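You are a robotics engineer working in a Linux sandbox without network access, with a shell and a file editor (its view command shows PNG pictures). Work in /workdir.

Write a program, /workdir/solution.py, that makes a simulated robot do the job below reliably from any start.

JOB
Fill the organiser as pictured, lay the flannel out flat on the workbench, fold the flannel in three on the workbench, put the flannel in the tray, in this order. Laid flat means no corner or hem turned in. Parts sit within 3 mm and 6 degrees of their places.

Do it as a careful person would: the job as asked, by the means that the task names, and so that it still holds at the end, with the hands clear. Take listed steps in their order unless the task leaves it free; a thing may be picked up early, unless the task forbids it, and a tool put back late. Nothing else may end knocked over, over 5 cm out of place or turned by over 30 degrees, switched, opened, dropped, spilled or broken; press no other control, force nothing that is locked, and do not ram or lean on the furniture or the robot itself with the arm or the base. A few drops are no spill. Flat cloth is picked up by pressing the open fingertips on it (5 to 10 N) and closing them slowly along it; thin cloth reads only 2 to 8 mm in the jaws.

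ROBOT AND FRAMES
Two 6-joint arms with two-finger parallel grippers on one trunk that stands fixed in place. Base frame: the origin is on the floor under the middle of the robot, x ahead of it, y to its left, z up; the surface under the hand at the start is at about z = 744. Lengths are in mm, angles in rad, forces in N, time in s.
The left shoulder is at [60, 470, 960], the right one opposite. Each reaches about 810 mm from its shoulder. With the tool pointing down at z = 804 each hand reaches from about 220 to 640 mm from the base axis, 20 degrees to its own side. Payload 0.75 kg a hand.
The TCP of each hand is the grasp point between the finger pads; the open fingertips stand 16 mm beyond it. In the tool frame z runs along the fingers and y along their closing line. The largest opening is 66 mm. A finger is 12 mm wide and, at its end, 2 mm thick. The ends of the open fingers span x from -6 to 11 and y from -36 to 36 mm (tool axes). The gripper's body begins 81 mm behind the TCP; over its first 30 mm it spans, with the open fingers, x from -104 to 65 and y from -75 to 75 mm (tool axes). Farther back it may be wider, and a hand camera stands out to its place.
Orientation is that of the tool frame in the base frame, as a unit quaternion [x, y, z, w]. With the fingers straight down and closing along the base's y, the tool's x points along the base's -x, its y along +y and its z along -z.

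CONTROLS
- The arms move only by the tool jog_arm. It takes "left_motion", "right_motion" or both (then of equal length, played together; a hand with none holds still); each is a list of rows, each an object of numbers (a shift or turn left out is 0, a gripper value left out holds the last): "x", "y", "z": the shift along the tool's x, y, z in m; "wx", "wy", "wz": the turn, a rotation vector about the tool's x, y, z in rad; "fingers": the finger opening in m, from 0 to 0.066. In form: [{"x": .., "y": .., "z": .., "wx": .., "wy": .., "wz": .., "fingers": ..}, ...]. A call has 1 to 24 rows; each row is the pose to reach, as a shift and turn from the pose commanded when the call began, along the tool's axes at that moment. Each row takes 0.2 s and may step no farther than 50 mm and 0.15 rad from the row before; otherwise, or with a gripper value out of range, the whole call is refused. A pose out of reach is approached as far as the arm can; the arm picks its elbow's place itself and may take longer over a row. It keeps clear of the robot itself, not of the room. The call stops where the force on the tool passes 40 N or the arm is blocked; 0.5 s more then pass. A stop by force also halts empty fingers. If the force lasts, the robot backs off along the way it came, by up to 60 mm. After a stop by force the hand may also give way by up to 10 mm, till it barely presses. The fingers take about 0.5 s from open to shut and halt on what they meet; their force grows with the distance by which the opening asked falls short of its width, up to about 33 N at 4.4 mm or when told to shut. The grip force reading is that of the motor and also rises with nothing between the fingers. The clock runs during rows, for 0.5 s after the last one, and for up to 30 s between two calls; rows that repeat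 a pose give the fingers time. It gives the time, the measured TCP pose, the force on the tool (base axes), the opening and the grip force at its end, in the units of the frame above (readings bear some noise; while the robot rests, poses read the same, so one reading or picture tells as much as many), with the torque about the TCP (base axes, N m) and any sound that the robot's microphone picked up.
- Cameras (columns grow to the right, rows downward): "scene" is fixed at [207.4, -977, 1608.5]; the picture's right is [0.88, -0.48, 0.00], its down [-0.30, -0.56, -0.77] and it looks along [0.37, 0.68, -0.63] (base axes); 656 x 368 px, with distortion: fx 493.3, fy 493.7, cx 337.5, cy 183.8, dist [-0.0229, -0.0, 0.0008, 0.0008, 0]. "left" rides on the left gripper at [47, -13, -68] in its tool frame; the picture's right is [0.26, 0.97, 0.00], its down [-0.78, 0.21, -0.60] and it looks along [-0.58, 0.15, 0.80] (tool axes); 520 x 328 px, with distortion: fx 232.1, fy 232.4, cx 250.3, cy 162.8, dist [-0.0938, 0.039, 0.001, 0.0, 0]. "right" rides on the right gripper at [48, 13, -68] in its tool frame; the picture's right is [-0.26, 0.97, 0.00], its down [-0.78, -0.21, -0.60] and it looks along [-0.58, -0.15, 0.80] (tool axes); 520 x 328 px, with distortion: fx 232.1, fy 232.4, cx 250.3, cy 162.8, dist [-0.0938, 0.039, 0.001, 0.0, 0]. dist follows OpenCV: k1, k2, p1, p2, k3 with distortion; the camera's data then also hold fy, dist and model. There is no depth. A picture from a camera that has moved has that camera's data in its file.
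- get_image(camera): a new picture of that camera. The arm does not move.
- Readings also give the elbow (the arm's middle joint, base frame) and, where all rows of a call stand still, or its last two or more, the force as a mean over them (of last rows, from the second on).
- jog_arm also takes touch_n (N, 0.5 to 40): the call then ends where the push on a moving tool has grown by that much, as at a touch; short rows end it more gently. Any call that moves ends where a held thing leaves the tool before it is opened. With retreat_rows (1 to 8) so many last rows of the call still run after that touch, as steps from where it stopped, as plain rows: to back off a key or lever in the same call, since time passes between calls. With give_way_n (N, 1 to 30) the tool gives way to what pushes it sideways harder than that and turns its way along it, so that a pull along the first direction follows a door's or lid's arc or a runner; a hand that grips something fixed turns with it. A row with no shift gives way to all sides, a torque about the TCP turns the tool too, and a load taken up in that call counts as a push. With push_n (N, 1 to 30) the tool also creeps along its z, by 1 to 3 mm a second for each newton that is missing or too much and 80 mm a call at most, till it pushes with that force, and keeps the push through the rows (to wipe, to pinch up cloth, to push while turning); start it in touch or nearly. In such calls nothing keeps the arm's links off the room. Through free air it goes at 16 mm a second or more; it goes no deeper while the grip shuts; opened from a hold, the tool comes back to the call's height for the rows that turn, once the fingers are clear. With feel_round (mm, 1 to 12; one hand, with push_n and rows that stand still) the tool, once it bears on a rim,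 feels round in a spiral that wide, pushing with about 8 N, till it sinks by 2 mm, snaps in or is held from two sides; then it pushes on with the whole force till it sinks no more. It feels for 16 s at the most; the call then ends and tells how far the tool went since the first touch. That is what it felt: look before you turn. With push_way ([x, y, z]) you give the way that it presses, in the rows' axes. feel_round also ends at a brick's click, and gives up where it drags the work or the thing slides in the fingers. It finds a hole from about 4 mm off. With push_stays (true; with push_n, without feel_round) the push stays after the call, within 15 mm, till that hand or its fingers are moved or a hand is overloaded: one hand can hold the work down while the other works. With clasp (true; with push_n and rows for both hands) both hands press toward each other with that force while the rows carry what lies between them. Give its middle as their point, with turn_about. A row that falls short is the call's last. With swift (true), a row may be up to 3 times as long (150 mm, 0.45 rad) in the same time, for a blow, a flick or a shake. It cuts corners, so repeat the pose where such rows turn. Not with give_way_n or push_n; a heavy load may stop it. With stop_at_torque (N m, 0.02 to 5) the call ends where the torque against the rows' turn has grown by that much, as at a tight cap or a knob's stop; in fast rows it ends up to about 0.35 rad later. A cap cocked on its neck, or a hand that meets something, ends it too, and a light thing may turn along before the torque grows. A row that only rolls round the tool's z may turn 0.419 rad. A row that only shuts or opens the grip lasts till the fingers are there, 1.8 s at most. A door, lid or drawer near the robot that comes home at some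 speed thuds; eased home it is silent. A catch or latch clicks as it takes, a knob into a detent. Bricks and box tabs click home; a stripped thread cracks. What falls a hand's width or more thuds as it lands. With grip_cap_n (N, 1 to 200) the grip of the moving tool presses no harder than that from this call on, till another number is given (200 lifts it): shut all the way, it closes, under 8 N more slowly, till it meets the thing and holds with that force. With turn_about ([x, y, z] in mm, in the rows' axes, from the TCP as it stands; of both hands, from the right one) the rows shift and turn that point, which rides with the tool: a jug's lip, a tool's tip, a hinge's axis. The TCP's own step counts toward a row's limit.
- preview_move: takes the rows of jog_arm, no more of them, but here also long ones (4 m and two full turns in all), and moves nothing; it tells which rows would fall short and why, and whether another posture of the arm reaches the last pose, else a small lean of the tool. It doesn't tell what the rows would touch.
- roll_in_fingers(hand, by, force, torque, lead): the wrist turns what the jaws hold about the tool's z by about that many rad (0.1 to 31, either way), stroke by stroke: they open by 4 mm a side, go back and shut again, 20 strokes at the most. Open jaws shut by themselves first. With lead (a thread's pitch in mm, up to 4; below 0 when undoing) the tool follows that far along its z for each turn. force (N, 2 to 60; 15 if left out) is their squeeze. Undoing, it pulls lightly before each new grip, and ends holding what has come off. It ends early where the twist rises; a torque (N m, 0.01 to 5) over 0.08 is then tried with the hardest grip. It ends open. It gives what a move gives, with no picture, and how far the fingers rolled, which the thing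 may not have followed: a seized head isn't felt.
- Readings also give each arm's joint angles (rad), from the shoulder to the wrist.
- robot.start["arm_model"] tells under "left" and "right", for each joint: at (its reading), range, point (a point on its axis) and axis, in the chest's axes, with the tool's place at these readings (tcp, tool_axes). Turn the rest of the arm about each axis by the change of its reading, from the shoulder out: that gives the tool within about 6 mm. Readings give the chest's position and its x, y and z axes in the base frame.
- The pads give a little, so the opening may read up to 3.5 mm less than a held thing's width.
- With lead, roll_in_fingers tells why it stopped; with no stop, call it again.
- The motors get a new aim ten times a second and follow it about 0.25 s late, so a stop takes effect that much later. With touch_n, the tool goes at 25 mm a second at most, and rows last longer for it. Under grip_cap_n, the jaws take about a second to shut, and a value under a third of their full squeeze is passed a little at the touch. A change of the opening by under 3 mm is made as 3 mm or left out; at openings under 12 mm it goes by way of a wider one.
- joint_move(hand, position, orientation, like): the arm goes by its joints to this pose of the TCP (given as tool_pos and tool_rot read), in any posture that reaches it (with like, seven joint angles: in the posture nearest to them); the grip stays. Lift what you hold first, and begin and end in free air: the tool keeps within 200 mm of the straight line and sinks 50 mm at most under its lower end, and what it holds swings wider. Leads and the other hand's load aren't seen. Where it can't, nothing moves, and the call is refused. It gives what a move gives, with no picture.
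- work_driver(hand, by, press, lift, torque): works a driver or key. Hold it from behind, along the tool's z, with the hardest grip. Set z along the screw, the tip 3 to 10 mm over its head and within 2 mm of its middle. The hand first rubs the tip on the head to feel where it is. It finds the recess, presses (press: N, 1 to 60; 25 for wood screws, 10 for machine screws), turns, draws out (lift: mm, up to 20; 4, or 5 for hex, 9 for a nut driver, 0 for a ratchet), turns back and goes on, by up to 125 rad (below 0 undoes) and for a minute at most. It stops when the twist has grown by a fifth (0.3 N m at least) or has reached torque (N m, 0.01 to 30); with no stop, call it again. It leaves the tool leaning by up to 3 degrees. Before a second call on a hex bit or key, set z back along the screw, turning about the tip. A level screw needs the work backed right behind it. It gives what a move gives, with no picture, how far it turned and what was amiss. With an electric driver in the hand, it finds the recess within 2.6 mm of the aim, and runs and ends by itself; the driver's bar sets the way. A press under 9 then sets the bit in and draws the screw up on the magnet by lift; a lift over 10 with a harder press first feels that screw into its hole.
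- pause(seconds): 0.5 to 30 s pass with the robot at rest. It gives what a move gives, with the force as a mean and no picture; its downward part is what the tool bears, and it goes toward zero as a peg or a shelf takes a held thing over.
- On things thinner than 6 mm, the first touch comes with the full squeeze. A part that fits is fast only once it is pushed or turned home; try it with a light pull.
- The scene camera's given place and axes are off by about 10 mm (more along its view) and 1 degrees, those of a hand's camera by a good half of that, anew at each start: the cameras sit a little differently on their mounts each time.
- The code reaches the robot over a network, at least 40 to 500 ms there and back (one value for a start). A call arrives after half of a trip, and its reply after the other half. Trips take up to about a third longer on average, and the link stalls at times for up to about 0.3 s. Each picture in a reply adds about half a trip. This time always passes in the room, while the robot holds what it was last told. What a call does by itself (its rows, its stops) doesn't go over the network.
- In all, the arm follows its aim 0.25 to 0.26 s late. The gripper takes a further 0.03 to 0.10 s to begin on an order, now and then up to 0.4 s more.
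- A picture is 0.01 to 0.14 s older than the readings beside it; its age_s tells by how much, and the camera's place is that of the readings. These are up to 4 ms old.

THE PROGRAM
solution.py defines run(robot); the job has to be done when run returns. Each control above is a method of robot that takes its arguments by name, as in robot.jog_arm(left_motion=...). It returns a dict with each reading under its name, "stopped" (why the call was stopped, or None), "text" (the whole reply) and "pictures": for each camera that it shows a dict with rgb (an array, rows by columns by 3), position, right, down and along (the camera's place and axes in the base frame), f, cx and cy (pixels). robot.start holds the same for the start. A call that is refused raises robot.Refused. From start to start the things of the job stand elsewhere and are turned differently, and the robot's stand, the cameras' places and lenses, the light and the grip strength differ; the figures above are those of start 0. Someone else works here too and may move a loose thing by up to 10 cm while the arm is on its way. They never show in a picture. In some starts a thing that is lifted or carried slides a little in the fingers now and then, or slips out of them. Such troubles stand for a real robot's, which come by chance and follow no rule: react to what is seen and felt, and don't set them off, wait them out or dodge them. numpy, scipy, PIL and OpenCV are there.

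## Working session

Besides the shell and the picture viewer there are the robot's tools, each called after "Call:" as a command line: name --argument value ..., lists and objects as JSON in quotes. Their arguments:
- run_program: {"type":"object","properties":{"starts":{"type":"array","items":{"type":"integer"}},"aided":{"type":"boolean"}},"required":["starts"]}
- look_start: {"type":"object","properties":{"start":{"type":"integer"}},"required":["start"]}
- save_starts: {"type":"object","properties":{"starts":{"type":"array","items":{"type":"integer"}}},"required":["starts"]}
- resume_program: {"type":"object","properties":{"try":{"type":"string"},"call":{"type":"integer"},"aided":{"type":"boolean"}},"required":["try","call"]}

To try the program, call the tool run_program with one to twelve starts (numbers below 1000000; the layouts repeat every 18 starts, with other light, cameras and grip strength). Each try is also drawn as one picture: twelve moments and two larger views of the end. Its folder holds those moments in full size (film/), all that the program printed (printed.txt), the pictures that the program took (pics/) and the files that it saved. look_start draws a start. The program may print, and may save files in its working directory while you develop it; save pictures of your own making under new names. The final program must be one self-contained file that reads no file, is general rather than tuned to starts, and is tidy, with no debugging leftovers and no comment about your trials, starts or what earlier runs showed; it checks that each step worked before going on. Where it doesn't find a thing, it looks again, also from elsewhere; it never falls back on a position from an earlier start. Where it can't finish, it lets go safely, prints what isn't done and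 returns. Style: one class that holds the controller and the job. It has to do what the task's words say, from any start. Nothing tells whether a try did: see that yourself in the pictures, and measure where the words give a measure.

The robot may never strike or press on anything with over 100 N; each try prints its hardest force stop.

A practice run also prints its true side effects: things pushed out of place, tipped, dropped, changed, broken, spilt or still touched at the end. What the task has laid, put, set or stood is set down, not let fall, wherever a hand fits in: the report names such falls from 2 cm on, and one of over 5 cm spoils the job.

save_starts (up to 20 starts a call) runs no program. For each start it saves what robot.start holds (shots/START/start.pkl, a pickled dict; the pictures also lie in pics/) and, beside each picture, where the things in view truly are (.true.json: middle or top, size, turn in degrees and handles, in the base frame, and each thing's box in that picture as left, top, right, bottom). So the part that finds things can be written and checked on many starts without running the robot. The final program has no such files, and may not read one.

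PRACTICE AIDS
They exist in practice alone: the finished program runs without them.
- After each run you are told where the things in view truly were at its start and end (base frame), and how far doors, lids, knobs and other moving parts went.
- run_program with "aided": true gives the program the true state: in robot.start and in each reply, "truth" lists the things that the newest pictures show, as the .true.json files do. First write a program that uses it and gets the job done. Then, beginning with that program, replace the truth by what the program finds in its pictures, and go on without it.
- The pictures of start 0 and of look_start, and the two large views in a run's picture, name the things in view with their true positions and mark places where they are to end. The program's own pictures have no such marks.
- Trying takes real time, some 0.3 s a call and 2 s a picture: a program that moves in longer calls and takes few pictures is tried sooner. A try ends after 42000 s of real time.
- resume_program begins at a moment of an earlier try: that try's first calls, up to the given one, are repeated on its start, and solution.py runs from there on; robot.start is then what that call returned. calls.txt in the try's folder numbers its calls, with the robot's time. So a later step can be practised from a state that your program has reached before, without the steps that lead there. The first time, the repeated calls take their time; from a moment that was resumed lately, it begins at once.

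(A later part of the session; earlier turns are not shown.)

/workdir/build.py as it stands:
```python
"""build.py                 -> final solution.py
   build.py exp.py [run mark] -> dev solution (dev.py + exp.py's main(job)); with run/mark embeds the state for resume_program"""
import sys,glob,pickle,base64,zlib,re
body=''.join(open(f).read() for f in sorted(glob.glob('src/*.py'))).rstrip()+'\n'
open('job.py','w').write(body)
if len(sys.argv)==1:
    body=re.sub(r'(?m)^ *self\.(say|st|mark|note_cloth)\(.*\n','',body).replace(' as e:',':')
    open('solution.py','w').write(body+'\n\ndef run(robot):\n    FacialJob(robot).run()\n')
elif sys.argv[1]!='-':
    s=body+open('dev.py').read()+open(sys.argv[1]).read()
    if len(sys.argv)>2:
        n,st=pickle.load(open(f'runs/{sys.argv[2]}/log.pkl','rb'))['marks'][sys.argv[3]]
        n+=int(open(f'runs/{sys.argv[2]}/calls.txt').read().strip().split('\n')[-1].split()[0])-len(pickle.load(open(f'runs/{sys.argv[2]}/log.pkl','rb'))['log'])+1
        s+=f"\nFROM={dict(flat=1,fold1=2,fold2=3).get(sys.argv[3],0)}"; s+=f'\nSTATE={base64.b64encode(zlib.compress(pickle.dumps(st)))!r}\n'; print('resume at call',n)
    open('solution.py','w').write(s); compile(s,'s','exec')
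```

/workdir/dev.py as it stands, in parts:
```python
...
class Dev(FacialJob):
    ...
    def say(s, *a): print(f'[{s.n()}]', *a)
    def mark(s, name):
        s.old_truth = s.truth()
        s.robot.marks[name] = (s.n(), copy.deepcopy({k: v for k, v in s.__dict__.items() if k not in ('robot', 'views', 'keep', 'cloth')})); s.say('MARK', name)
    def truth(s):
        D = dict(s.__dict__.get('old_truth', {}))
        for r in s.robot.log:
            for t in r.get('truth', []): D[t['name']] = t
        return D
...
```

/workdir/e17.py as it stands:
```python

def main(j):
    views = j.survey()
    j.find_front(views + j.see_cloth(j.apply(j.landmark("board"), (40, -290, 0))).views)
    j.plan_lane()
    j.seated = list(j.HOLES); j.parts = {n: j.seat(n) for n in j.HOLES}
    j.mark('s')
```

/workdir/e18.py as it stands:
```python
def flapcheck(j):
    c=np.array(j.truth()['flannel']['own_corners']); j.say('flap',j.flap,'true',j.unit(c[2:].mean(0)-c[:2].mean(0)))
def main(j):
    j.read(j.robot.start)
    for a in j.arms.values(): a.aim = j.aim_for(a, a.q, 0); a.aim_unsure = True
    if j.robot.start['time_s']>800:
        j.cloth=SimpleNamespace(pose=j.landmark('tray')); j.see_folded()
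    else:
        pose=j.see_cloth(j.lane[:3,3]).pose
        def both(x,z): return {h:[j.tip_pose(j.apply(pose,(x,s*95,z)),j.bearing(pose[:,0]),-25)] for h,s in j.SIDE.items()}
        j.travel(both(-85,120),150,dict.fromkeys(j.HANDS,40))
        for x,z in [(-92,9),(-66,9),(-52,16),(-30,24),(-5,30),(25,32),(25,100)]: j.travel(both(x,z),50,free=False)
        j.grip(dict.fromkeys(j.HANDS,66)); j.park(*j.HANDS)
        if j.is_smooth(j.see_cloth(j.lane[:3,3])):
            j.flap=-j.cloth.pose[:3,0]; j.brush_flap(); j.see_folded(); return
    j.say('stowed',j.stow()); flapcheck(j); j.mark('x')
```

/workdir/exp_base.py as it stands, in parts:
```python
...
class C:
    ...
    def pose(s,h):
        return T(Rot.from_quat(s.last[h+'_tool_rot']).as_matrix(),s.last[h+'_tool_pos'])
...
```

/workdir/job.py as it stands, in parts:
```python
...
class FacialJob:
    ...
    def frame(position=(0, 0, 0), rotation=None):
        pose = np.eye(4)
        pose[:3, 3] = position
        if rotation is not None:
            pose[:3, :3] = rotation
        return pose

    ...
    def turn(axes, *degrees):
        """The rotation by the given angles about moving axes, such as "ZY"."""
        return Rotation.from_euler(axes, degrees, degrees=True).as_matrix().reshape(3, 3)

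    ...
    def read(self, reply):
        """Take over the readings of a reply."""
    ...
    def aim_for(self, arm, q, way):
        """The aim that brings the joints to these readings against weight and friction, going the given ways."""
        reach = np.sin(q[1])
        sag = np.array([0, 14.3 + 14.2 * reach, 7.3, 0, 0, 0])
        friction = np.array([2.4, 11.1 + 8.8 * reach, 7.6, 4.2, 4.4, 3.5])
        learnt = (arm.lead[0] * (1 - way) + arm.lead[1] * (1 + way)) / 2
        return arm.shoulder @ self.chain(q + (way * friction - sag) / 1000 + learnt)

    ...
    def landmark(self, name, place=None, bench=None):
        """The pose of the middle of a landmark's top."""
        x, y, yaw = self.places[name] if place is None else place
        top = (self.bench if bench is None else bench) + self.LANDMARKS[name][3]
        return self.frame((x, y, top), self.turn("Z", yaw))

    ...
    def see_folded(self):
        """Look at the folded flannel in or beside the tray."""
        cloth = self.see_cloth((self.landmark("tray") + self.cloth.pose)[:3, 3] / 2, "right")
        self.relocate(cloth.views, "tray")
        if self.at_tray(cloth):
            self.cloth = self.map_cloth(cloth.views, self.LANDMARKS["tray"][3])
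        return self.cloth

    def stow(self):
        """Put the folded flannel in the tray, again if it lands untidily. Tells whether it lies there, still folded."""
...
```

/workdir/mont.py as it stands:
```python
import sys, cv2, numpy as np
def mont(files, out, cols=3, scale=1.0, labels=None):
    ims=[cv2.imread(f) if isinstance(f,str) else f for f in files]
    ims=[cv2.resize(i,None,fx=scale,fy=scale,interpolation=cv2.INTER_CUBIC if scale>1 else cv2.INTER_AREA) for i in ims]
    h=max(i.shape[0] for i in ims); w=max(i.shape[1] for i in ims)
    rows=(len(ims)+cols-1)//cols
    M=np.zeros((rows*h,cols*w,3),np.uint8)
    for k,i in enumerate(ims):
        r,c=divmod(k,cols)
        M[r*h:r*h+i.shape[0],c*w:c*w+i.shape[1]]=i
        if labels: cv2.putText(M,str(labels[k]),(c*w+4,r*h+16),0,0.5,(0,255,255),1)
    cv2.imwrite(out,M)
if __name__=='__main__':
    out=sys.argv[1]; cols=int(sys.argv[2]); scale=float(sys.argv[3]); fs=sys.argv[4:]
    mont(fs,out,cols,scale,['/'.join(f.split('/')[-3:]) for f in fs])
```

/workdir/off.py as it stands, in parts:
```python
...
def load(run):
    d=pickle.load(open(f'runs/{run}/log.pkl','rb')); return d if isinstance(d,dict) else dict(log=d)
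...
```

View /workdir/tmp/fl.png

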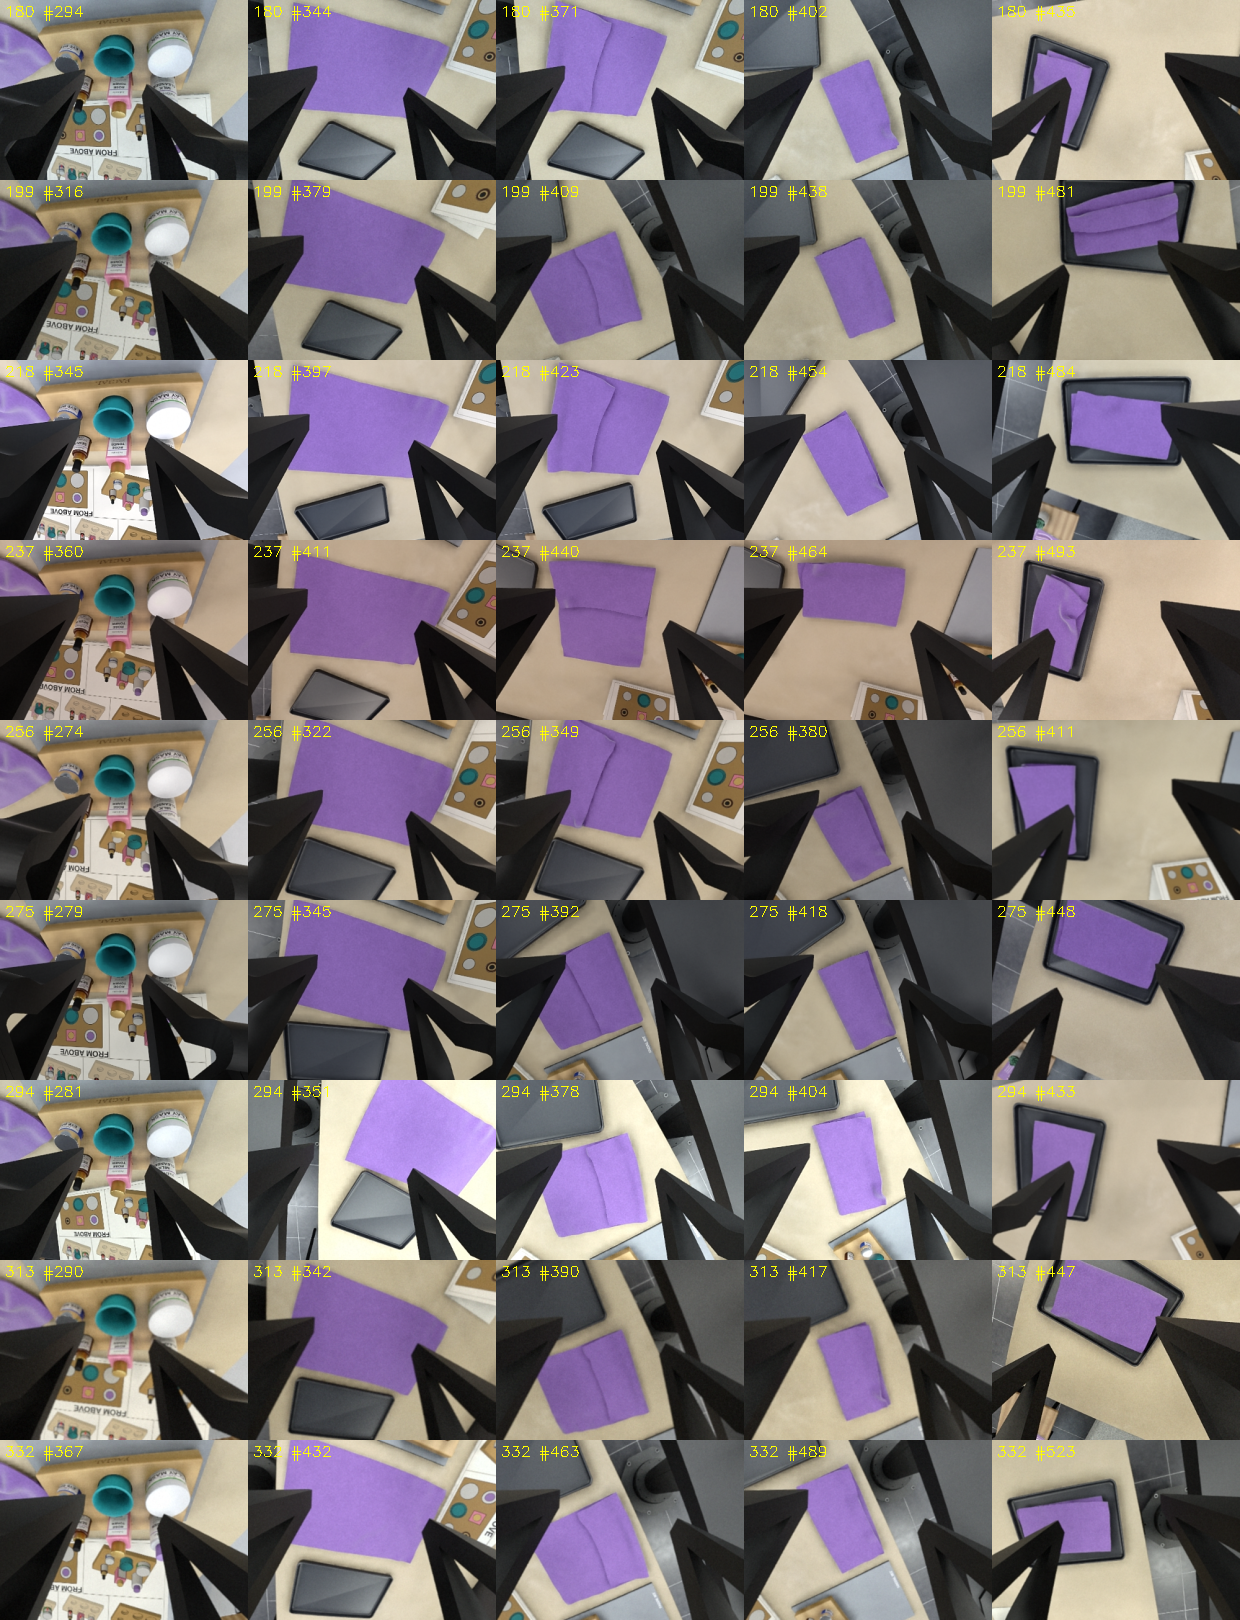

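```bash
cd /workdir
rm tmp/fl.png; python3 - <<'E'
import cv2,glob
from mont import mont
def g(r,n): return cv2.imread(glob.glob(f'runs/054_start{r}/pics/{n}_*.png')[0])
d=[(237,413),(237,415),(237,444),(237,438),(237,495),(256,349)]
ims=[g(*a)[0:280,90:460] for a in d]
mont(ims,'tmp/fl.png',3,1.2,d)
E
python3 build.py e17.py
```

```text
(no output)
```

View /workdir/tmp/fl.png

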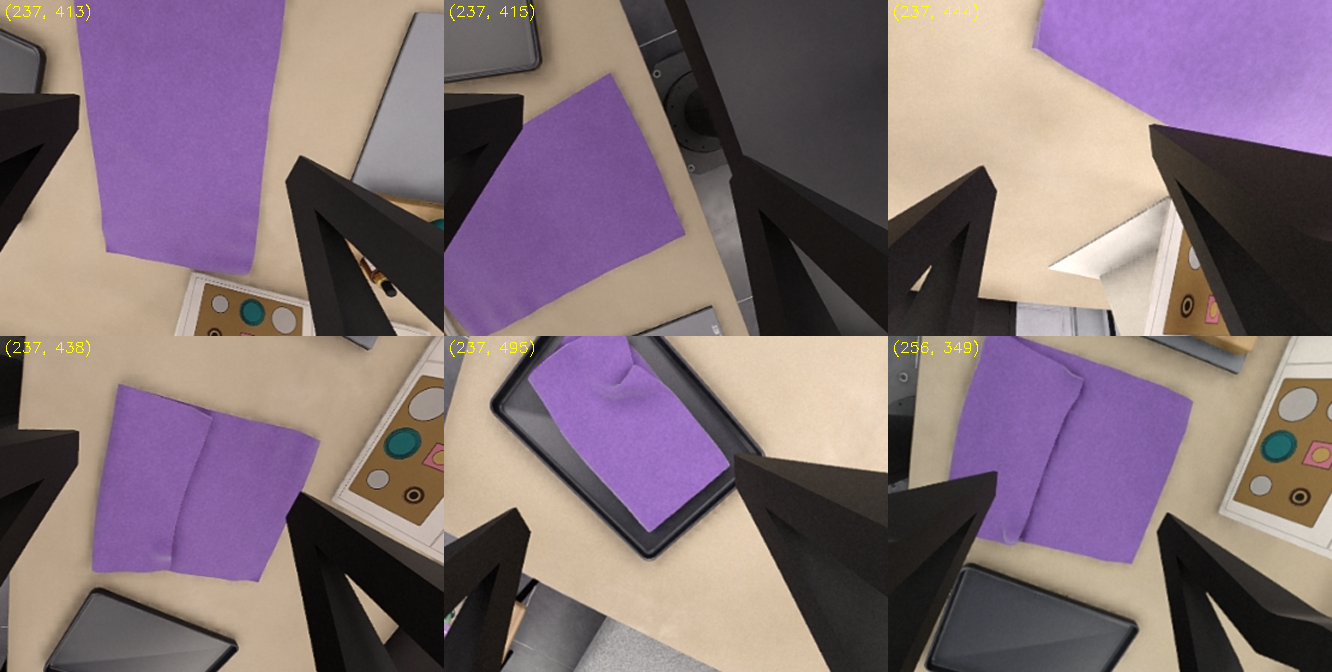

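Call:
run_program --starts '[237]' --aided true

```text
start 237: the program ran to its end; ended at 84 s after 37 calls; force stops 0; side effects: none; picture: runs/062_start237/film.png
truly, at the start (base frame, mm): cleanser bottle middle [295.0, 541.0, 752.0], turned -2.0 degrees; rose toner flask middle [401.0, 408.0, 783.0], turned 92.0 degrees; serum dropper bottle middle [404.0, 356.0, 780.0], turned -91.0 degrees; clay mask pot middle [302.0, 387.0, 764.0], turned 64.0 degrees; mask mixing cup middle [323.0, 280.0, 763.0], turned -91.0 degrees; eye balm pot middle [419.0, 475.0, 762.0], turned 80.0 degrees; flannel middle [471.0, 59.0, 751.0], its own corners [[488.0, -34.0, 736.0], [484.0, 37.0, 736.0], [520.0, 240.0, 744.0], [614.0, 16.0, 737.0]], 41% lying open; workbench top [622.0, 6.0, 733.0], turned -91.0 degrees; cloth tray top [449.0, -324.0, 737.0], turned -108.0 degrees; facial kit board middle [439.0, 356.0, 737.0], turned -91.0 degrees; facial organiser middle [534.0, 354.0, 754.0], turned -91.0 degrees; tray middle [449.0, -324.0, 743.0], turned -108.0 degrees
truly, at the end (base frame, mm): cleanser bottle middle [295.0, 541.0, 752.0], turned -2.0 degrees; rose toner flask middle [401.0, 408.0, 783.0], turned 92.0 degrees; serum dropper bottle middle [404.0, 356.0, 780.0], turned -91.0 degrees; clay mask pot middle [302.0, 387.0, 764.0], turned 64.0 degrees; mask mixing cup middle [323.0, 280.0, 763.0], turned -91.0 degrees; eye balm pot middle [419.0, 475.0, 762.0], turned 80.0 degrees; flannel middle [471.0, 59.0, 751.0], its own corners [[488.0, -34.0, 736.0], [484.0, 37.0, 736.0], [520.0, 240.0, 744.0], [614.0, 16.0, 737.0]], 41% lying open; workbench top [622.0, 6.0, 733.0], turned -91.0 degrees; cloth tray top [449.0, -324.0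, 737.0], turned -108.0 degrees; facial kit board middle [439.0, 356.0, 737.0], turned -91.0 degrees; tray middle [449.0, -324.0, 743.0], turned -108.0 degrees; facial organiser middle [534.0, 354.0, 754.0], turned -91.0 degrees
```

```bash
cd /workdir && cat > e18.py <<'E'
def main(j):
    j.read(j.robot.start)
    for a in j.arms.values(): a.aim = j.aim_for(a, a.q, 0); a.aim_unsure = True
    j.cloth=SimpleNamespace(pose=j.landmark('tray')); j.see_folded()
    c=np.array(j.truth()['flannel']['own_corners'])
    if (c[2:].mean(0)-c[:2].mean(0))@j.cloth.pose[:3,0]>0: j.cloth.pose=j.cloth.pose@j.frame(rotation=j.turn('Z',180))
    j.say('stowed',j.stow()); j.mark('x')
E
python3 build.py e18.py 062_start237 s
```

```text
resume at call 37
```

Call:
resume_program --try "054_start237" --call 450 --aided true

```text
start 237: the program ran to its end; ended at 895 s after 6 calls; force stops 0; side effects: none; picture: runs/063_start237/film.png
truly, at the start (base frame, mm): cleanser bottle middle [295.0, 541.0, 752.0], turned -2.0 degrees; rose toner flask middle [401.0, 408.0, 783.0], turned 92.0 degrees; serum dropper bottle middle [404.0, 356.0, 780.0], turned -91.0 degrees; clay mask pot middle [302.0, 387.0, 764.0], turned 64.0 degrees; mask mixing cup middle [323.0, 280.0, 763.0], turned -91.0 degrees; eye balm pot middle [419.0, 475.0, 762.0], turned 80.0 degrees; flannel middle [471.0, 59.0, 751.0], its own corners [[488.0, -34.0, 736.0], [484.0, 37.0, 736.0], [520.0, 240.0, 744.0], [614.0, 16.0, 737.0]], 41% lying open; workbench top [622.0, 6.0, 733.0], turned -91.0 degrees; cloth tray top [449.0, -324.0, 737.0], turned -108.0 degrees; facial kit board middle [439.0, 356.0, 737.0], turned -91.0 degrees; facial organiser middle [534.0, 354.0, 754.0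], turned -91.0 degrees; tray middle [449.0, -324.0, 743.0], turned -108.0 degrees
truly, at the end (base frame, mm): cleanser bottle middle [568.0, 418.0, 795.0], turned -91.0 degrees; rose toner flask middle [565.0, 352.0, 793.0], turned 91.0 degrees; serum dropper bottle middle [563.0, 287.0, 790.0], turned -93.0 degrees; clay mask pot middle [508.0, 420.0, 774.0], turned -91.0 degrees; mask mixing cup middle [505.0, 354.0, 773.0], turned 114.0 degrees; eye balm pot middle [505.0, 288.0, 772.0], turned -92.0 degrees; flannel middle [449.0, -317.0, 748.0], its own corners [[317.0, -311.0, 754.0], [537.0, -402.0, 747.0], [582.0, -302.0, 761.0], [394.0, -226.0, 757.0]], 34% lying open; workbench top [622.0, 6.0, 733.0], turned -91.0 degrees; cloth tray top [449.0, -324.0, 737.0], turned -108.0 degrees; facial kit board middle [440.0, 356.0, 737.0], turned -91.0 degrees; tray middle [449.0, -324.0, 743.0], turned -108.0 degrees; facial organiser middle [535.0, 353.0, 754.0], turned -91.0 degrees
```

```bash
cd /workdir && cut -c1-200 runs/063_start237/out.txt | grep -v -e pressed -e drift
```

```text
[6] cloth 2 0.38 [ 444.3 -323.7   68.2] [146. 262.] [[-41, 131, 21], [-48, -107, 14], [61, -114, 28], [66, 89, 24]] 0.34 39
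[6] ridges 1
[6] oblong [ 2. -7.  6.  6.] 13
[6] ridges 1
[6] in tray [-21.7 -27.4]
[6] stowed True
[6] MARK x
```

```bash
cd /workdir && python3 build.py && cp solution.py tmp/solution_064.py && diff tmp/solution_054.py solution.py; awk 'length>120' solution.py; grep -n -E "self\.(say|st|mark|note_cloth)\b|truth|open\(" solution.py; python3 -c "import solution; print('ok')"
```

```text
28c28
<         self.held = self.grasp = self.front = self.lane = self.cloth = None
---
>         self.held = self.grasp = self.front = self.lane = self.cloth = self.flap = None
1949a1950,1951
>     # The heights at which the fingertips just brush the folded flannel, and of the tray's floor.
>     BRUSHING, TRAY_FLOOR = 21.0, 4.0
2002a2005,2008
>     def is_smooth(self, cloth):
>         """Whether no hem or ridge shows on the folded flannel, away from its edges."""
>         return np.mean(self.roughness(cloth, cloth.points[cloth.depths > cloth.depths.max() / 2]) > 8) < 0.05
> 
2011a2018
>             self.flap = (lay[-1] @ inv(lift[0]))[:3, :3] @ self.flap
2021a2029,2047
>     def brush_flap(self):
>         """Brush across the folded flannel toward the hem of its top flap, which shuts a flap that has turned back."""
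>         pose = self.raised(self.cloth.pose, self.BRUSHING + self.TRAY_FLOOR * self.at_tray(self.cloth))
>         way = pose[:3, 0] * np.sign(pose[:3, 0] @ self.flap)
>         rotation = self.downward(self.wrap(self.bearing(way) - 45, 180) + 45)
>         poses = [self.leaning("right", pose[:3, 3] + way * along, rotation) for along in np.linspace(-54, 54, 4)]
>         poses = [self.raised(pose, abs(pose[2, 1]) * self.WIDE / 2) for pose in poses]
>         if all(self.has_room("right", pose) for pose in poses):
>             self.move("right", self.raised(poses[0], 120), self.raised(poses[0], 40), opening=self.WIDE)
>             self.move("right", *poses, self.raised(poses[-1], 60), speed=60, free=False)
> 
>     def see_folded(self):
>         """Look at the folded flannel in or beside the tray."""
>         cloth = self.see_cloth((self.landmark("tray") + self.cloth.pose)[:3, 3] / 2, "right")
>         self.relocate(cloth.views, "tray")
>         if self.at_tray(cloth):
>             self.cloth = self.map_cloth(cloth.views, self.LANDMARKS["tray"][3])
>         return self.cloth
> 
2024c2050,2059
<         for _ in range(6):
---
>         cloth, self.flap = self.cloth, -self.cloth.pose[:3, 0]
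>         for attempt in itertools.count():
>             if not self.is_smooth(cloth) and (self.in_tray(cloth) or not self.at_tray(cloth)):
>                 self.brush_flap()
>                 cloth = self.see_folded()
>             neat = self.is_oblong(cloth, self.FOLDED, 27, 24) and self.is_smooth(cloth)
>             if neat and self.in_tray(cloth):
>                 return True
>             if attempt == 6 or not (neat or self.at_tray(cloth)):
>                 return False
2027,2034c2062
<             cloth = self.see_cloth((self.landmark("tray") + self.cloth.pose)[:3, 3] / 2, "right")
<             self.relocate(cloth.views, "tray")
<             if self.at_tray(cloth):
<                 cloth = self.cloth = self.map_cloth(cloth.views, self.LANDMARKS["tray"][3])
<             neat = self.is_oblong(cloth, self.FOLDED, 27, 24)
<             if neat and self.in_tray(cloth) or not (neat or self.at_tray(cloth)):
<                 return neat
<         return False
---
>             cloth = self.see_folded()
ok
```

Call:
run_program --starts '[351,370,389,408,427,446,465,484,503]' --aided false

```text
start 351: the program ran to its end; ended at 998 s after 504 calls; force stops 0; side effects: none; picture: runs/064_start351/film.png
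truly, at the start (base frame, mm): cleanser bottle middle [362.0, 304.0, 786.0], turned -89.0 degrees; rose toner flask middle [364.0, 474.0, 784.0], turned -153.0 degrees; serum dropper bottle middle [361.0, 379.0, 781.0], turned -89.0 degrees; clay mask pot middle [281.0, 378.0, 765.0], turned -89.0 degrees; mask mixing cup middle [288.0, 249.0, 762.0], turned 72.0 degrees; eye balm pot middle [286.0, 475.0, 763.0], turned 5.0 degrees; flannel middle [438.0, 84.0, 752.0], its own corners [[459.0, -9.0, 737.0], [452.0, 62.0, 737.0], [481.0, 266.0, 745.0], [583.0, 46.0, 738.0]], 41% lying open; cloth tray top [457.0, -292.0, 738.0], turned -82.0 degrees; facial kit board middle [396.0, 379.0, 738.0], turned -89.0 degrees; facial organiser middle [491.0, 380.0, 755.0], turned -89.0 degrees; tray middle [457.0, -292.0, 744.0], turned -82.0 degrees; facial leaflet middle [763.0, 270.0, 867.0], turned -104.0 degrees
truly, at the end (base frame, mm): cleanser bottle middle [521.0, 446.0, 796.0], turned -89.0 degrees; rose toner flask middle [522.0, 380.0, 794.0], turned 91.0 degrees; serum dropper bottle middle [523.0, 314.0, 791.0], turned -90.0 degrees; clay mask pot middle [460.0, 446.0, 775.0], turned -88.0 degrees; mask mixing cup middle [461.0, 380.0, 774.0], turned -125.0 degrees; eye balm pot middle [462.0, 314.0, 773.0], turned -88.0 degrees; flannel middle [452.0, -293.0, 749.0], its own corners [[339.0, -341.0, 762.0], [567.0, -323.0, 751.0], [567.0, -224.0, 764.0], [340.0, -236.0, 765.0]], 36% lying open; workbench top [590.0, 37.0, 734.0], turned -89.0 degrees; cloth tray top [457.0, -292.0, 738.0], turned -82.0 degrees; facial kit board middle [396.0, 379.0, 738.0], turned -89.0 degrees; facial organiser middle [491.0, 380.0, 755.0], turned -89.0 degrees; tray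 middle [457.0, -292.0, 744.0], turned -82.0 degrees
The job is done.

start 370: the program ran to its end; ended at 837 s after 444 calls; force stops 0; side effects: none; picture: runs/064_start370/film.png
truly, at the start (base frame, mm): cleanser bottle middle [355.0, 294.0, 793.0], turned -88.0 degrees; rose toner flask middle [332.0, 478.0, 791.0], turned -63.0 degrees; serum dropper bottle middle [352.0, 369.0, 788.0], turned -88.0 degrees; clay mask pot middle [272.0, 366.0, 772.0], turned -88.0 degrees; mask mixing cup middle [276.0, 266.0, 770.0], turned -30.0 degrees; eye balm pot middle [258.0, 480.0, 770.0], turned 13.0 degrees; flannel middle [438.0, 76.0, 758.0], its own corners [[460.0, -16.0, 744.0], [452.0, 55.0, 744.0], [475.0, 260.0, 752.0], [583.0, 42.0, 745.0]], 41% lying open; workbench top [591.0, 33.0, 741.0], turned -88.0 degrees; cloth tray top [465.0, -198.0, 745.0], turned -85.0 degrees; facial kit board middle [387.0, 370.0, 745.0], turned -88.0 degrees; facial organiser middle [482.0, 374.0, 762.0], turned -88.0 degrees; tray middle [465.0, -198.0, 751.0], turned -85.0 degrees
truly, at the end (base frame, mm): cleanser bottle middle [511.0, 441.0, 803.0], turned -87.0 degrees; rose toner flask middle [513.0, 375.0, 801.0], turned 94.0 degrees; serum dropper bottle middle [516.0, 309.0, 798.0], turned -88.0 degrees; clay mask pot middle [449.0, 439.0, 782.0], turned -85.0 degrees; mask mixing cup middle [453.0, 372.0, 780.0], turned 144.0 degrees; eye balm pot middle [456.0, 306.0, 780.0], turned -87.0 degrees; flannel middle [465.0, -191.0, 756.0], its own corners [[568.0, -133.0, 768.0], [339.0, -184.0, 756.0], [348.0, -274.0, 758.0], [585.0, -242.0, 749.0]], 37% lying open; workbench top [591.0, 33.0, 741.0], turned -88.0 degrees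; cloth tray top [465.0, -199.0, 745.0], turned -86.0 degrees; facial kit board middle [387.0, 370.0, 745.0], turned -88.0 degrees; facial organiser middle [482.0, 374.0, 762.0], turned -88.0 degrees; tray middle [465.0, -199.0, 751.0], turned -86.0 degrees
The job is done.

start 389: the program ran to its end; ended at 735 s after 406 calls; force stops 0; side effects: none; picture: runs/064_start389/film.png
truly, at the start (base frame, mm): cleanser bottle middle [388.0, 305.0, 795.0], turned -85.0 degrees; rose toner flask middle [343.0, 482.0, 793.0], turned -44.0 degrees; serum dropper bottle middle [394.0, 402.0, 790.0], turned -63.0 degrees; clay mask pot middle [311.0, 373.0, 774.0], turned -151.0 degrees; mask mixing cup middle [281.0, 266.0, 772.0], turned -49.0 degrees; eye balm pot middle [260.0, 476.0, 772.0], turned -94.0 degrees; flannel middle [482.0, 92.0, 760.0], its own corners [[510.0, 2.0, 746.0], [497.0, 72.0, 746.0], [509.0, 278.0, 754.0], [629.0, 66.0, 747.0]], 41% lying open; workbench top [637.0, 58.0, 743.0], turned -85.0 degrees; cloth tray top [481.0, -221.0, 747.0], turned -114.0 degrees; tray middle [481.0, -221.0, 753.0], turned -114.0 degrees; facial kit board middle [415.0, 383.0, 747.0], turned -85.0 degrees; facial organiser middle [510.0, 392.0, 764.0], turned -85.0 degrees
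truly, at the end (base frame, mm): cleanser bottle middle [534.0, 461.0, 805.0], turned -84.0 degrees; rose toner flask middle [540.0, 395.0, 803.0], turned -82.0 degrees; serum dropper bottle middle [547.0, 329.0, 800.0], turned -84.0 degrees; clay mask pot middle [474.0, 455.0, 784.0], turned -85.0 degrees; mask mixing cup middle [481.0, 389.0, 782.0], turned 104.0 degrees; eye balm pot middle [487.0, 323.0, 782.0], turned -84.0 degrees; flannel middle [486.0, -223.0, 758.0], its own corners [[615.0, -244.0, 756.0], [406.0, -125.0, 756.0], [351.0, -225.0, 768.0], [547.0, -331.0, 769.0]], 34% lying open; workbench top [637.0, 58.0, 743.0], turned -85.0 degrees; cloth tray top [481.0, -221.0, 747.0], turned -114.0 degrees; facial kit board middle [416.0, 383.0, 747.0], turned -85.0 degrees; facial organiser middle [510.0, 392.0, 764.0], turned -85.0 degrees; tray middle [481.0, -221.0, 753.0], turned -114.0 degrees
The job is done.

start 408: the program ran to its end; ended at 693 s after 354 calls; force stops 0; side effects: none; picture: runs/064_start408/film.png
truly, at the start (base frame, mm): cleanser bottle middle [422.0, 325.0, 791.0], turned -92.0 degrees; rose toner flask middle [457.0, 460.0, 789.0], turned -164.0 degrees; serum dropper bottle middle [425.0, 400.0, 786.0], turned -92.0 degrees; clay mask pot middle [327.0, 408.0, 770.0], turned 43.0 degrees; mask mixing cup middle [342.0, 325.0, 768.0], turned -92.0 degrees; eye balm pot middle [357.0, 514.0, 768.0], turned 179.0 degrees; flannel middle [489.0, 102.0, 756.0], its own corners [[505.0, 8.0, 742.0], [501.0, 80.0, 741.0], [540.0, 282.0, 750.0], [631.0, 57.0, 743.0]], 41% lying open; workbench top [638.0, 48.0, 739.0], turned -92.0 degrees; cloth tray top [453.0, -218.0, 743.0], turned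 -115.0 degrees; tray middle [453.0, -218.0, 749.0], turned -115.0 degrees; facial kit board middle [460.0, 399.0, 743.0], turned -92.0 degrees; facial organiser middle [555.0, 396.0, 760.0], turned -92.0 degrees
truly, at the end (base frame, mm): cleanser bottle middle [587.0, 461.0, 801.0], turned -91.0 degrees; rose toner flask middle [585.0, 395.0, 799.0], turned 89.0 degrees; serum dropper bottle middle [583.0, 328.0, 796.0], turned -91.0 degrees; clay mask pot middle [528.0, 463.0, 780.0], turned -90.0 degrees; mask mixing cup middle [525.0, 396.0, 778.0], turned 90.0 degrees; eye balm pot middle [523.0, 330.0, 778.0], turned -92.0 degrees; flannel middle [461.0, -216.0, 753.0], its own corners [[584.0, -234.0, 751.0], [375.0, -120.0, 760.0], [331.0, -204.0, 768.0], [515.0, -323.0, 753.0]], 35% lying open; workbench top [638.0, 48.0, 739.0], turned -92.0 degrees; cloth tray top [453.0, -218.0, 743.0], turned -115.0 degrees; facial kit board middle [460.0, 399.0, 743.0], turned -92.0 degrees; facial organiser middle [555.0, 396.0, 760.0], turned -92.0 degrees; tray middle [453.0, -218.0, 749.0], turned -115.0 degrees
The job is done.

start 427: the program ran to its end; ended at 680 s after 369 calls; force stops 0; side effects: none; picture: runs/064_start427/film.png
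truly, at the start (base frame, mm): cleanser bottle middle [396.0, 309.0, 792.0], turned -84.0 degrees; rose toner flask middle [372.0, 486.0, 790.0], turned 64.0 degrees; serum dropper bottle middle [374.0, 406.0, 787.0], turned 36.0 degrees; clay mask pot middle [309.0, 376.0, 771.0], turned -84.0 degrees; mask mixing cup middle [319.0, 245.0, 766.0], turned -16.0 degrees; eye balm pot middle [289.0, 445.0, 769.0], turned -34.0 degrees; flannel middle [493.0, 98.0, 757.0], its own corners [[521.0, 7.0, 743.0], [508.0, 77.0, 743.0], [518.0, 283.0, 751.0], [640.0, 73.0, 744.0]], 41% lying open; workbench top [649.0, 65.0, 740.0], turned -84.0 degrees; cloth tray top [473.0, -276.0, 744.0], turned -89.0 degrees; tray middle [473.0, -276.0, 750.0], turned -89.0 degrees; facial kit board middle [423.0, 388.0, 744.0], turned -84.0 degrees; facial organiser middle [518.0, 398.0, 761.0], turned -84.0 degrees
truly, at the end (base frame, mm): cleanser bottle middle [542.0, 467.0, 802.0], turned -84.0 degrees; rose toner flask middle [548.0, 401.0, 800.0], turned 97.0 degrees; serum dropper bottle middle [555.0, 335.0, 797.0], turned -82.0 degrees; clay mask pot middle [481.0, 460.0, 781.0], turned -82.0 degrees; mask mixing cup middle [488.0, 394.0, 779.0], turned 137.0 degrees; eye balm pot middle [495.0, 328.0, 779.0], turned -85.0 degrees; flannel middle [467.0, -293.0, 753.0], its own corners [[576.0, -225.0, 753.0], [342.0, -267.0, 753.0], [362.0, -372.0, 769.0], [600.0, -328.0, 767.0]], 35% lying open; workbench top [649.0, 65.0, 740.0], turned -84.0 degrees; cloth tray top [473.0, -276.0, 744.0], turned -89.0 degrees; facial kit board middle [423.0, 388.0, 744.0], turned -84.0 degrees; facial organiser middle [518.0, 398.0, 761.0], turned -84.0 degrees; tray middle [473.0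, -276.0, 750.0], turned -89.0 degrees
The job is done.

start 446: the program ran to its end; ended at 825 s after 400 calls; force stops 0; side effects: none; picture: runs/064_start446/film.png
truly, at the start (base frame, mm): cleanser bottle middle [426.0, 226.0, 786.0], turned -91.0 degrees; rose toner flask middle [428.0, 376.0, 784.0], turned -91.0 degrees; serum dropper bottle middle [427.0, 301.0, 781.0], turned -91.0 degrees; clay mask pot middle [347.0, 302.0, 765.0], turned -91.0 degrees; mask mixing cup middle [355.0, 173.0, 762.0], turned 73.0 degrees; eye balm pot middle [358.0, 409.0, 763.0], turned 141.0 degrees; flannel middle [495.0, 4.0, 752.0], its own corners [[512.0, -90.0, 737.0], [508.0, -18.0, 737.0], [543.0, 185.0, 745.0], [638.0, -39.0, 739.0]], 41% lying open; workbench top [646.0, -48.0, 734.0], turned -91.0 degrees; cloth tray top [438.0, -398.0, 738.0], turned -104.0 degrees; facial kit board middle [462.0, 300.0, 738.0], turned -91.0 degrees; facial organiser middle [557.0, 298.0, 755.0], turned -91.0 degrees; tray middle [438.0, -398.0, 744.0], turned -104.0 degrees
truly, at the end (base frame, mm): cleanser bottle middle [589.0, 364.0, 796.0], turned -91.0 degrees; rose toner flask middle [588.0, 298.0, 794.0], turned -90.0 degrees; serum dropper bottle middle [587.0, 232.0, 791.0], turned -91.0 degrees; clay mask pot middle [529.0, 364.0, 775.0], turned -90.0 degrees; mask mixing cup middle [527.0, 298.0, 774.0], turned -116.0 degrees; eye balm pot middle [526.0, 232.0, 773.0], turned -90.0 degrees; flannel middle [439.0, -389.0, 749.0], its own corners [[318.0, -404.0, 747.0], [552.0, -468.0, 745.0], [560.0, -357.0, 766.0], [332.0, -300.0, 754.0]], 37% lying open; workbench top [646.0, -48.0, 734.0], turned -91.0 degrees; cloth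 tray top [438.0, -398.0, 738.0], turned -104.0 degrees; tray middle [438.0, -398.0, 744.0], turned -104.0 degrees; facial kit board middle [462.0, 300.0, 738.0], turned -91.0 degrees; facial organiser middle [557.0, 298.0, 755.0], turned -91.0 degrees
The job is done.

start 465: the program ran to its end; ended at 726 s after 398 calls; force stops 0; side effects: none; picture: runs/064_start465/film.png
truly, at the start (base frame, mm): cleanser bottle middle [396.0, 237.0, 799.0], turned -88.0 degrees; rose toner flask middle [338.0, 420.0, 797.0], turned 147.0 degrees; serum dropper bottle middle [384.0, 355.0, 794.0], turned -163.0 degrees; clay mask pot middle [314.0, 310.0, 778.0], turned -88.0 degrees; mask mixing cup middle [317.0, 232.0, 776.0], turned -88.0 degrees; eye balm pot middle [256.0, 471.0, 763.0], turned -172.0 degrees; flannel middle [477.0, 19.0, 764.0], its own corners [[499.0, -73.0, 750.0], [491.0, -2.0, 750.0], [516.0, 203.0, 758.0], [622.0, -16.0, 751.0]], 41% lying open; workbench top [630.0, -25.0, 747.0], turned -88.0 degrees; cloth tray top [481.0, -264.0, 751.0], turned -105.0 degrees; facial kit board middle [429.0, 314.0, 751.0], turned -88.0 degrees; facial organiser middle [524.0, 317.0, 768.0], turned -88.0 degrees; tray middle [481.0, -264.0, 757.0], turned -105.0 degrees
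truly, at the end (base frame, mm): rose toner flask middle [554.0, 318.0, 807.0], turned 93.0 degrees; serum dropper bottle middle [557.0, 251.0, 804.0], turned -89.0 degrees; mask mixing cup middle [494.0, 315.0, 786.0], turned 90.0 degrees; eye balm pot middle [497.0, 249.0, 786.0], turned -86.0 degrees; flannel middle [484.0, -270.0, 761.0], its own corners [[609.0, -262.0, 759.0], [384.0, -198.0, 766.0], [352.0, -292.0, 774.0], [574.0, -362.0, 766.0]], 35% lying open; workbench top [630.0, -25.0, 747.0], turned -88.0 degrees; cloth tray top [481.0, -264.0, 751.0], turned -105.0 degrees; facial kit board middle [429.0, 314.0, 751.0], turned -88.0 degrees; facial organiser middle [524.0, 317.0, 768.0], turned -88.0 degrees; tray middle [481.0, -264.0, 757.0], turned -105.0 degrees
The job is done.

start 484: the program ran to its end; ended at 724 s after 381 calls; force stops 0; side effects: none; picture: runs/064_start484/film.png
truly, at the start (base frame, mm): cleanser bottle middle [402.0, 290.0, 793.0], turned -90.0 degrees; rose toner flask middle [340.0, 482.0, 791.0], turned -98.0 degrees; serum dropper bottle middle [402.0, 365.0, 788.0], turned -90.0 degrees; clay mask pot middle [339.0, 372.0, 772.0], turned 81.0 degrees; mask mixing cup middle [322.0, 287.0, 770.0], turned -90.0 degrees; eye balm pot middle [280.0, 442.0, 770.0], turned 54.0 degrees; flannel middle [476.0, 69.0, 758.0], its own corners [[495.0, -24.0, 744.0], [489.0, 47.0, 743.0], [520.0, 251.0, 752.0], [619.0, 29.0, 745.0]], 41% lying open; workbench top [627.0, 20.0, 741.0], turned -90.0 degrees; cloth tray top [475.0, -214.0, 745.0], turned -88.0 degrees; tray middle [475.0, -214.0, 751.0], turned -88.0 degrees
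truly, at the end (base frame, mm): cleanser bottle middle [562.0, 432.0, 803.0], turned -89.0 degrees; rose toner flask middle [562.0, 365.0, 801.0], turned -88.0 degrees; serum dropper bottle middle [562.0, 299.0, 798.0], turned -91.0 degrees; clay mask pot middle [501.0, 431.0, 782.0], turned -91.0 degrees; mask mixing cup middle [502.0, 365.0, 780.0], turned 66.0 degrees; eye balm pot middle [502.0, 299.0, 780.0], turned -91.0 degrees; flannel middle [477.0, -227.0, 756.0], its own corners [[569.0, -162.0, 769.0], [357.0, -207.0, 755.0], [363.0, -309.0, 770.0], [601.0, -266.0, 748.0]], 36% lying open; workbench top [627.0, 20.0, 741.0], turned -90.0 degrees; facial kit board middle [437.0, 365.0, 745.0], turned -90.0 degrees; facial organiser middle [532.0, 365.0, 762.0], turned -90.0 degrees; tray middle [476.0, -215.0, 751.0], turned -88.0 degrees
The job is done.

start 503: the program ran to its end; ended at 737 s after 380 calls; force stops 0; side effects: none; picture: runs/064_start503/film.png
truly, at the start (base frame, mm): cleanser bottle middle [426.0, 358.0, 798.0], turned -96.0 degrees; rose toner flask middle [471.0, 525.0, 796.0], turned 52.0 degrees; serum dropper bottle middle [433.0, 432.0, 793.0], turned -96.0 degrees; clay mask pot middle [348.0, 489.0, 777.0], turned 16.0 degrees; mask mixing cup middle [339.0, 341.0, 775.0], turned 140.0 degrees; eye balm pot middle [328.0, 561.0, 775.0], turned -137.0 degrees; flannel middle [478.0, 131.0, 763.0], its own corners [[487.0, 36.0, 749.0], [489.0, 108.0, 749.0], [540.0, 307.0, 757.0], [617.0, 77.0, 750.0]], 41% lying open; workbench top [623.0, 67.0, 746.0], turned -96.0 degrees; cloth tray top [430.0, -259.0, 750.0], turned -93.0 degrees; tray middle [430.0, -259.0, 756.0], turned -93.0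 degrees
truly, at the end (base frame, mm): cleanser bottle middle [600.0, 482.0, 808.0], turned -94.0 degrees; rose toner flask middle [593.0, 416.0, 806.0], turned 86.0 degrees; serum dropper bottle middle [587.0, 351.0, 803.0], turned -97.0 degrees; clay mask pot middle [540.0, 488.0, 787.0], turned -93.0 degrees; mask mixing cup middle [534.0, 422.0, 785.0], turned -17.0 degrees; eye balm pot middle [528.0, 356.0, 785.0], turned -97.0 degrees; flannel middle [429.0, -247.0, 760.0], its own corners [[324.0, -304.0, 767.0], [550.0, -282.0, 759.0], [546.0, -173.0, 779.0], [304.0, -194.0, 769.0]], 37% lying open; workbench top [623.0, 67.0, 746.0], turned -96.0 degrees; cloth tray top [430.0, -259.0, 750.0], turned -93.0 degrees; facial kit board middle [468.0, 429.0, 750.0], turned -96.0 degrees; tray middle [430.0, -259.0, 756.0], turned -93.0 degrees; facial organiser middle [563.0, 420.0, 767.0], turned -95.0 degrees
The job is done.
```

```bash
cd /workdir; rm -f tmp/fl.png; python3 ck.py 064; grep -h -v -E 's (jog_arm|get_image|preview_move|joint_move)$' runs/064*/calls.txt /dev/null -H | cut -c1-170; cat runs/064*/printed.txt | sort | uniq -c
```

```text
runs/064_start351 two-hand pinches 6
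runs/064_start370 two-hand pinches 3
runs/064_start389 two-hand pinches 3
runs/064_start408 two-hand pinches 3
runs/064_start427 two-hand pinches 3
runs/064_start446 two-hand pinches 3
runs/064_start465 two-hand pinches 3
runs/064_start484 two-hand pinches 3
runs/064_start503 two-hand pinches 4
      9 The job is done.
```

View /workdir/tmp/fl.png

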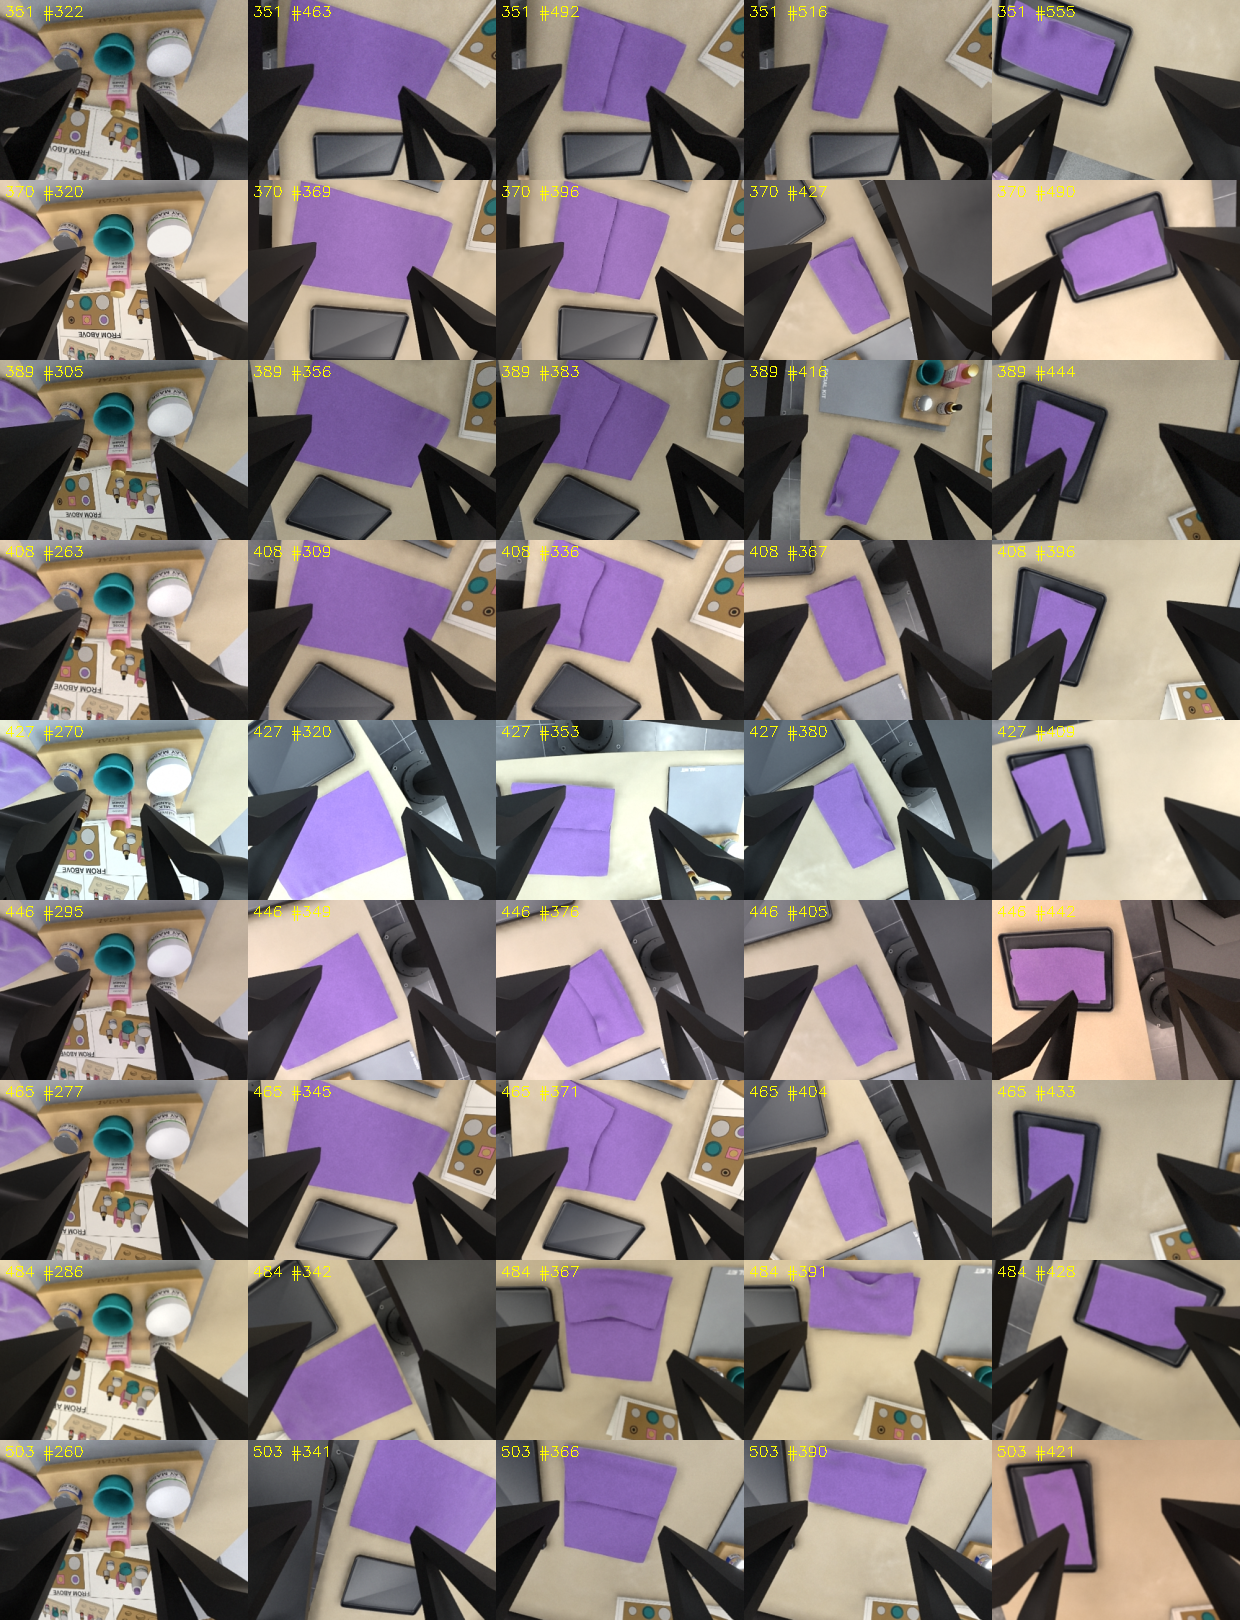

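```bash
cd /workdir && cat > ex.py <<'E'
"""ex.py RUNDIR first last: first two pictures of each look at the flannel"""
import sys,glob,json,cv2
from mont import mont
ims=[];lab=[]
for a in sys.argv[1:]:
    d,lo,hi=a.split(':')
    fs=sorted(glob.glob(f'runs/{d}/pics/*t.png')); last=-9;c=0
    for f in fs:
        n=int(f.split('/')[-1][:3])
        if int(lo)<n<int(hi) and json.load(open(f[:-3]+'json'))['position'][2]>1010:
            c=c+1 if n-last<4 else 0; last=n
            if c in(0,1): ims.append(cv2.imread(f)[:290,60:460]); lab.append(f'{d[9:]} #{n}')
mont(ims,'tmp/fl.png',6,0.55,lab)
E
rm tmp/fl.png; python3 ex.py 064_start351:322:470 064_start503:260:345
```

```text
(no output)
```

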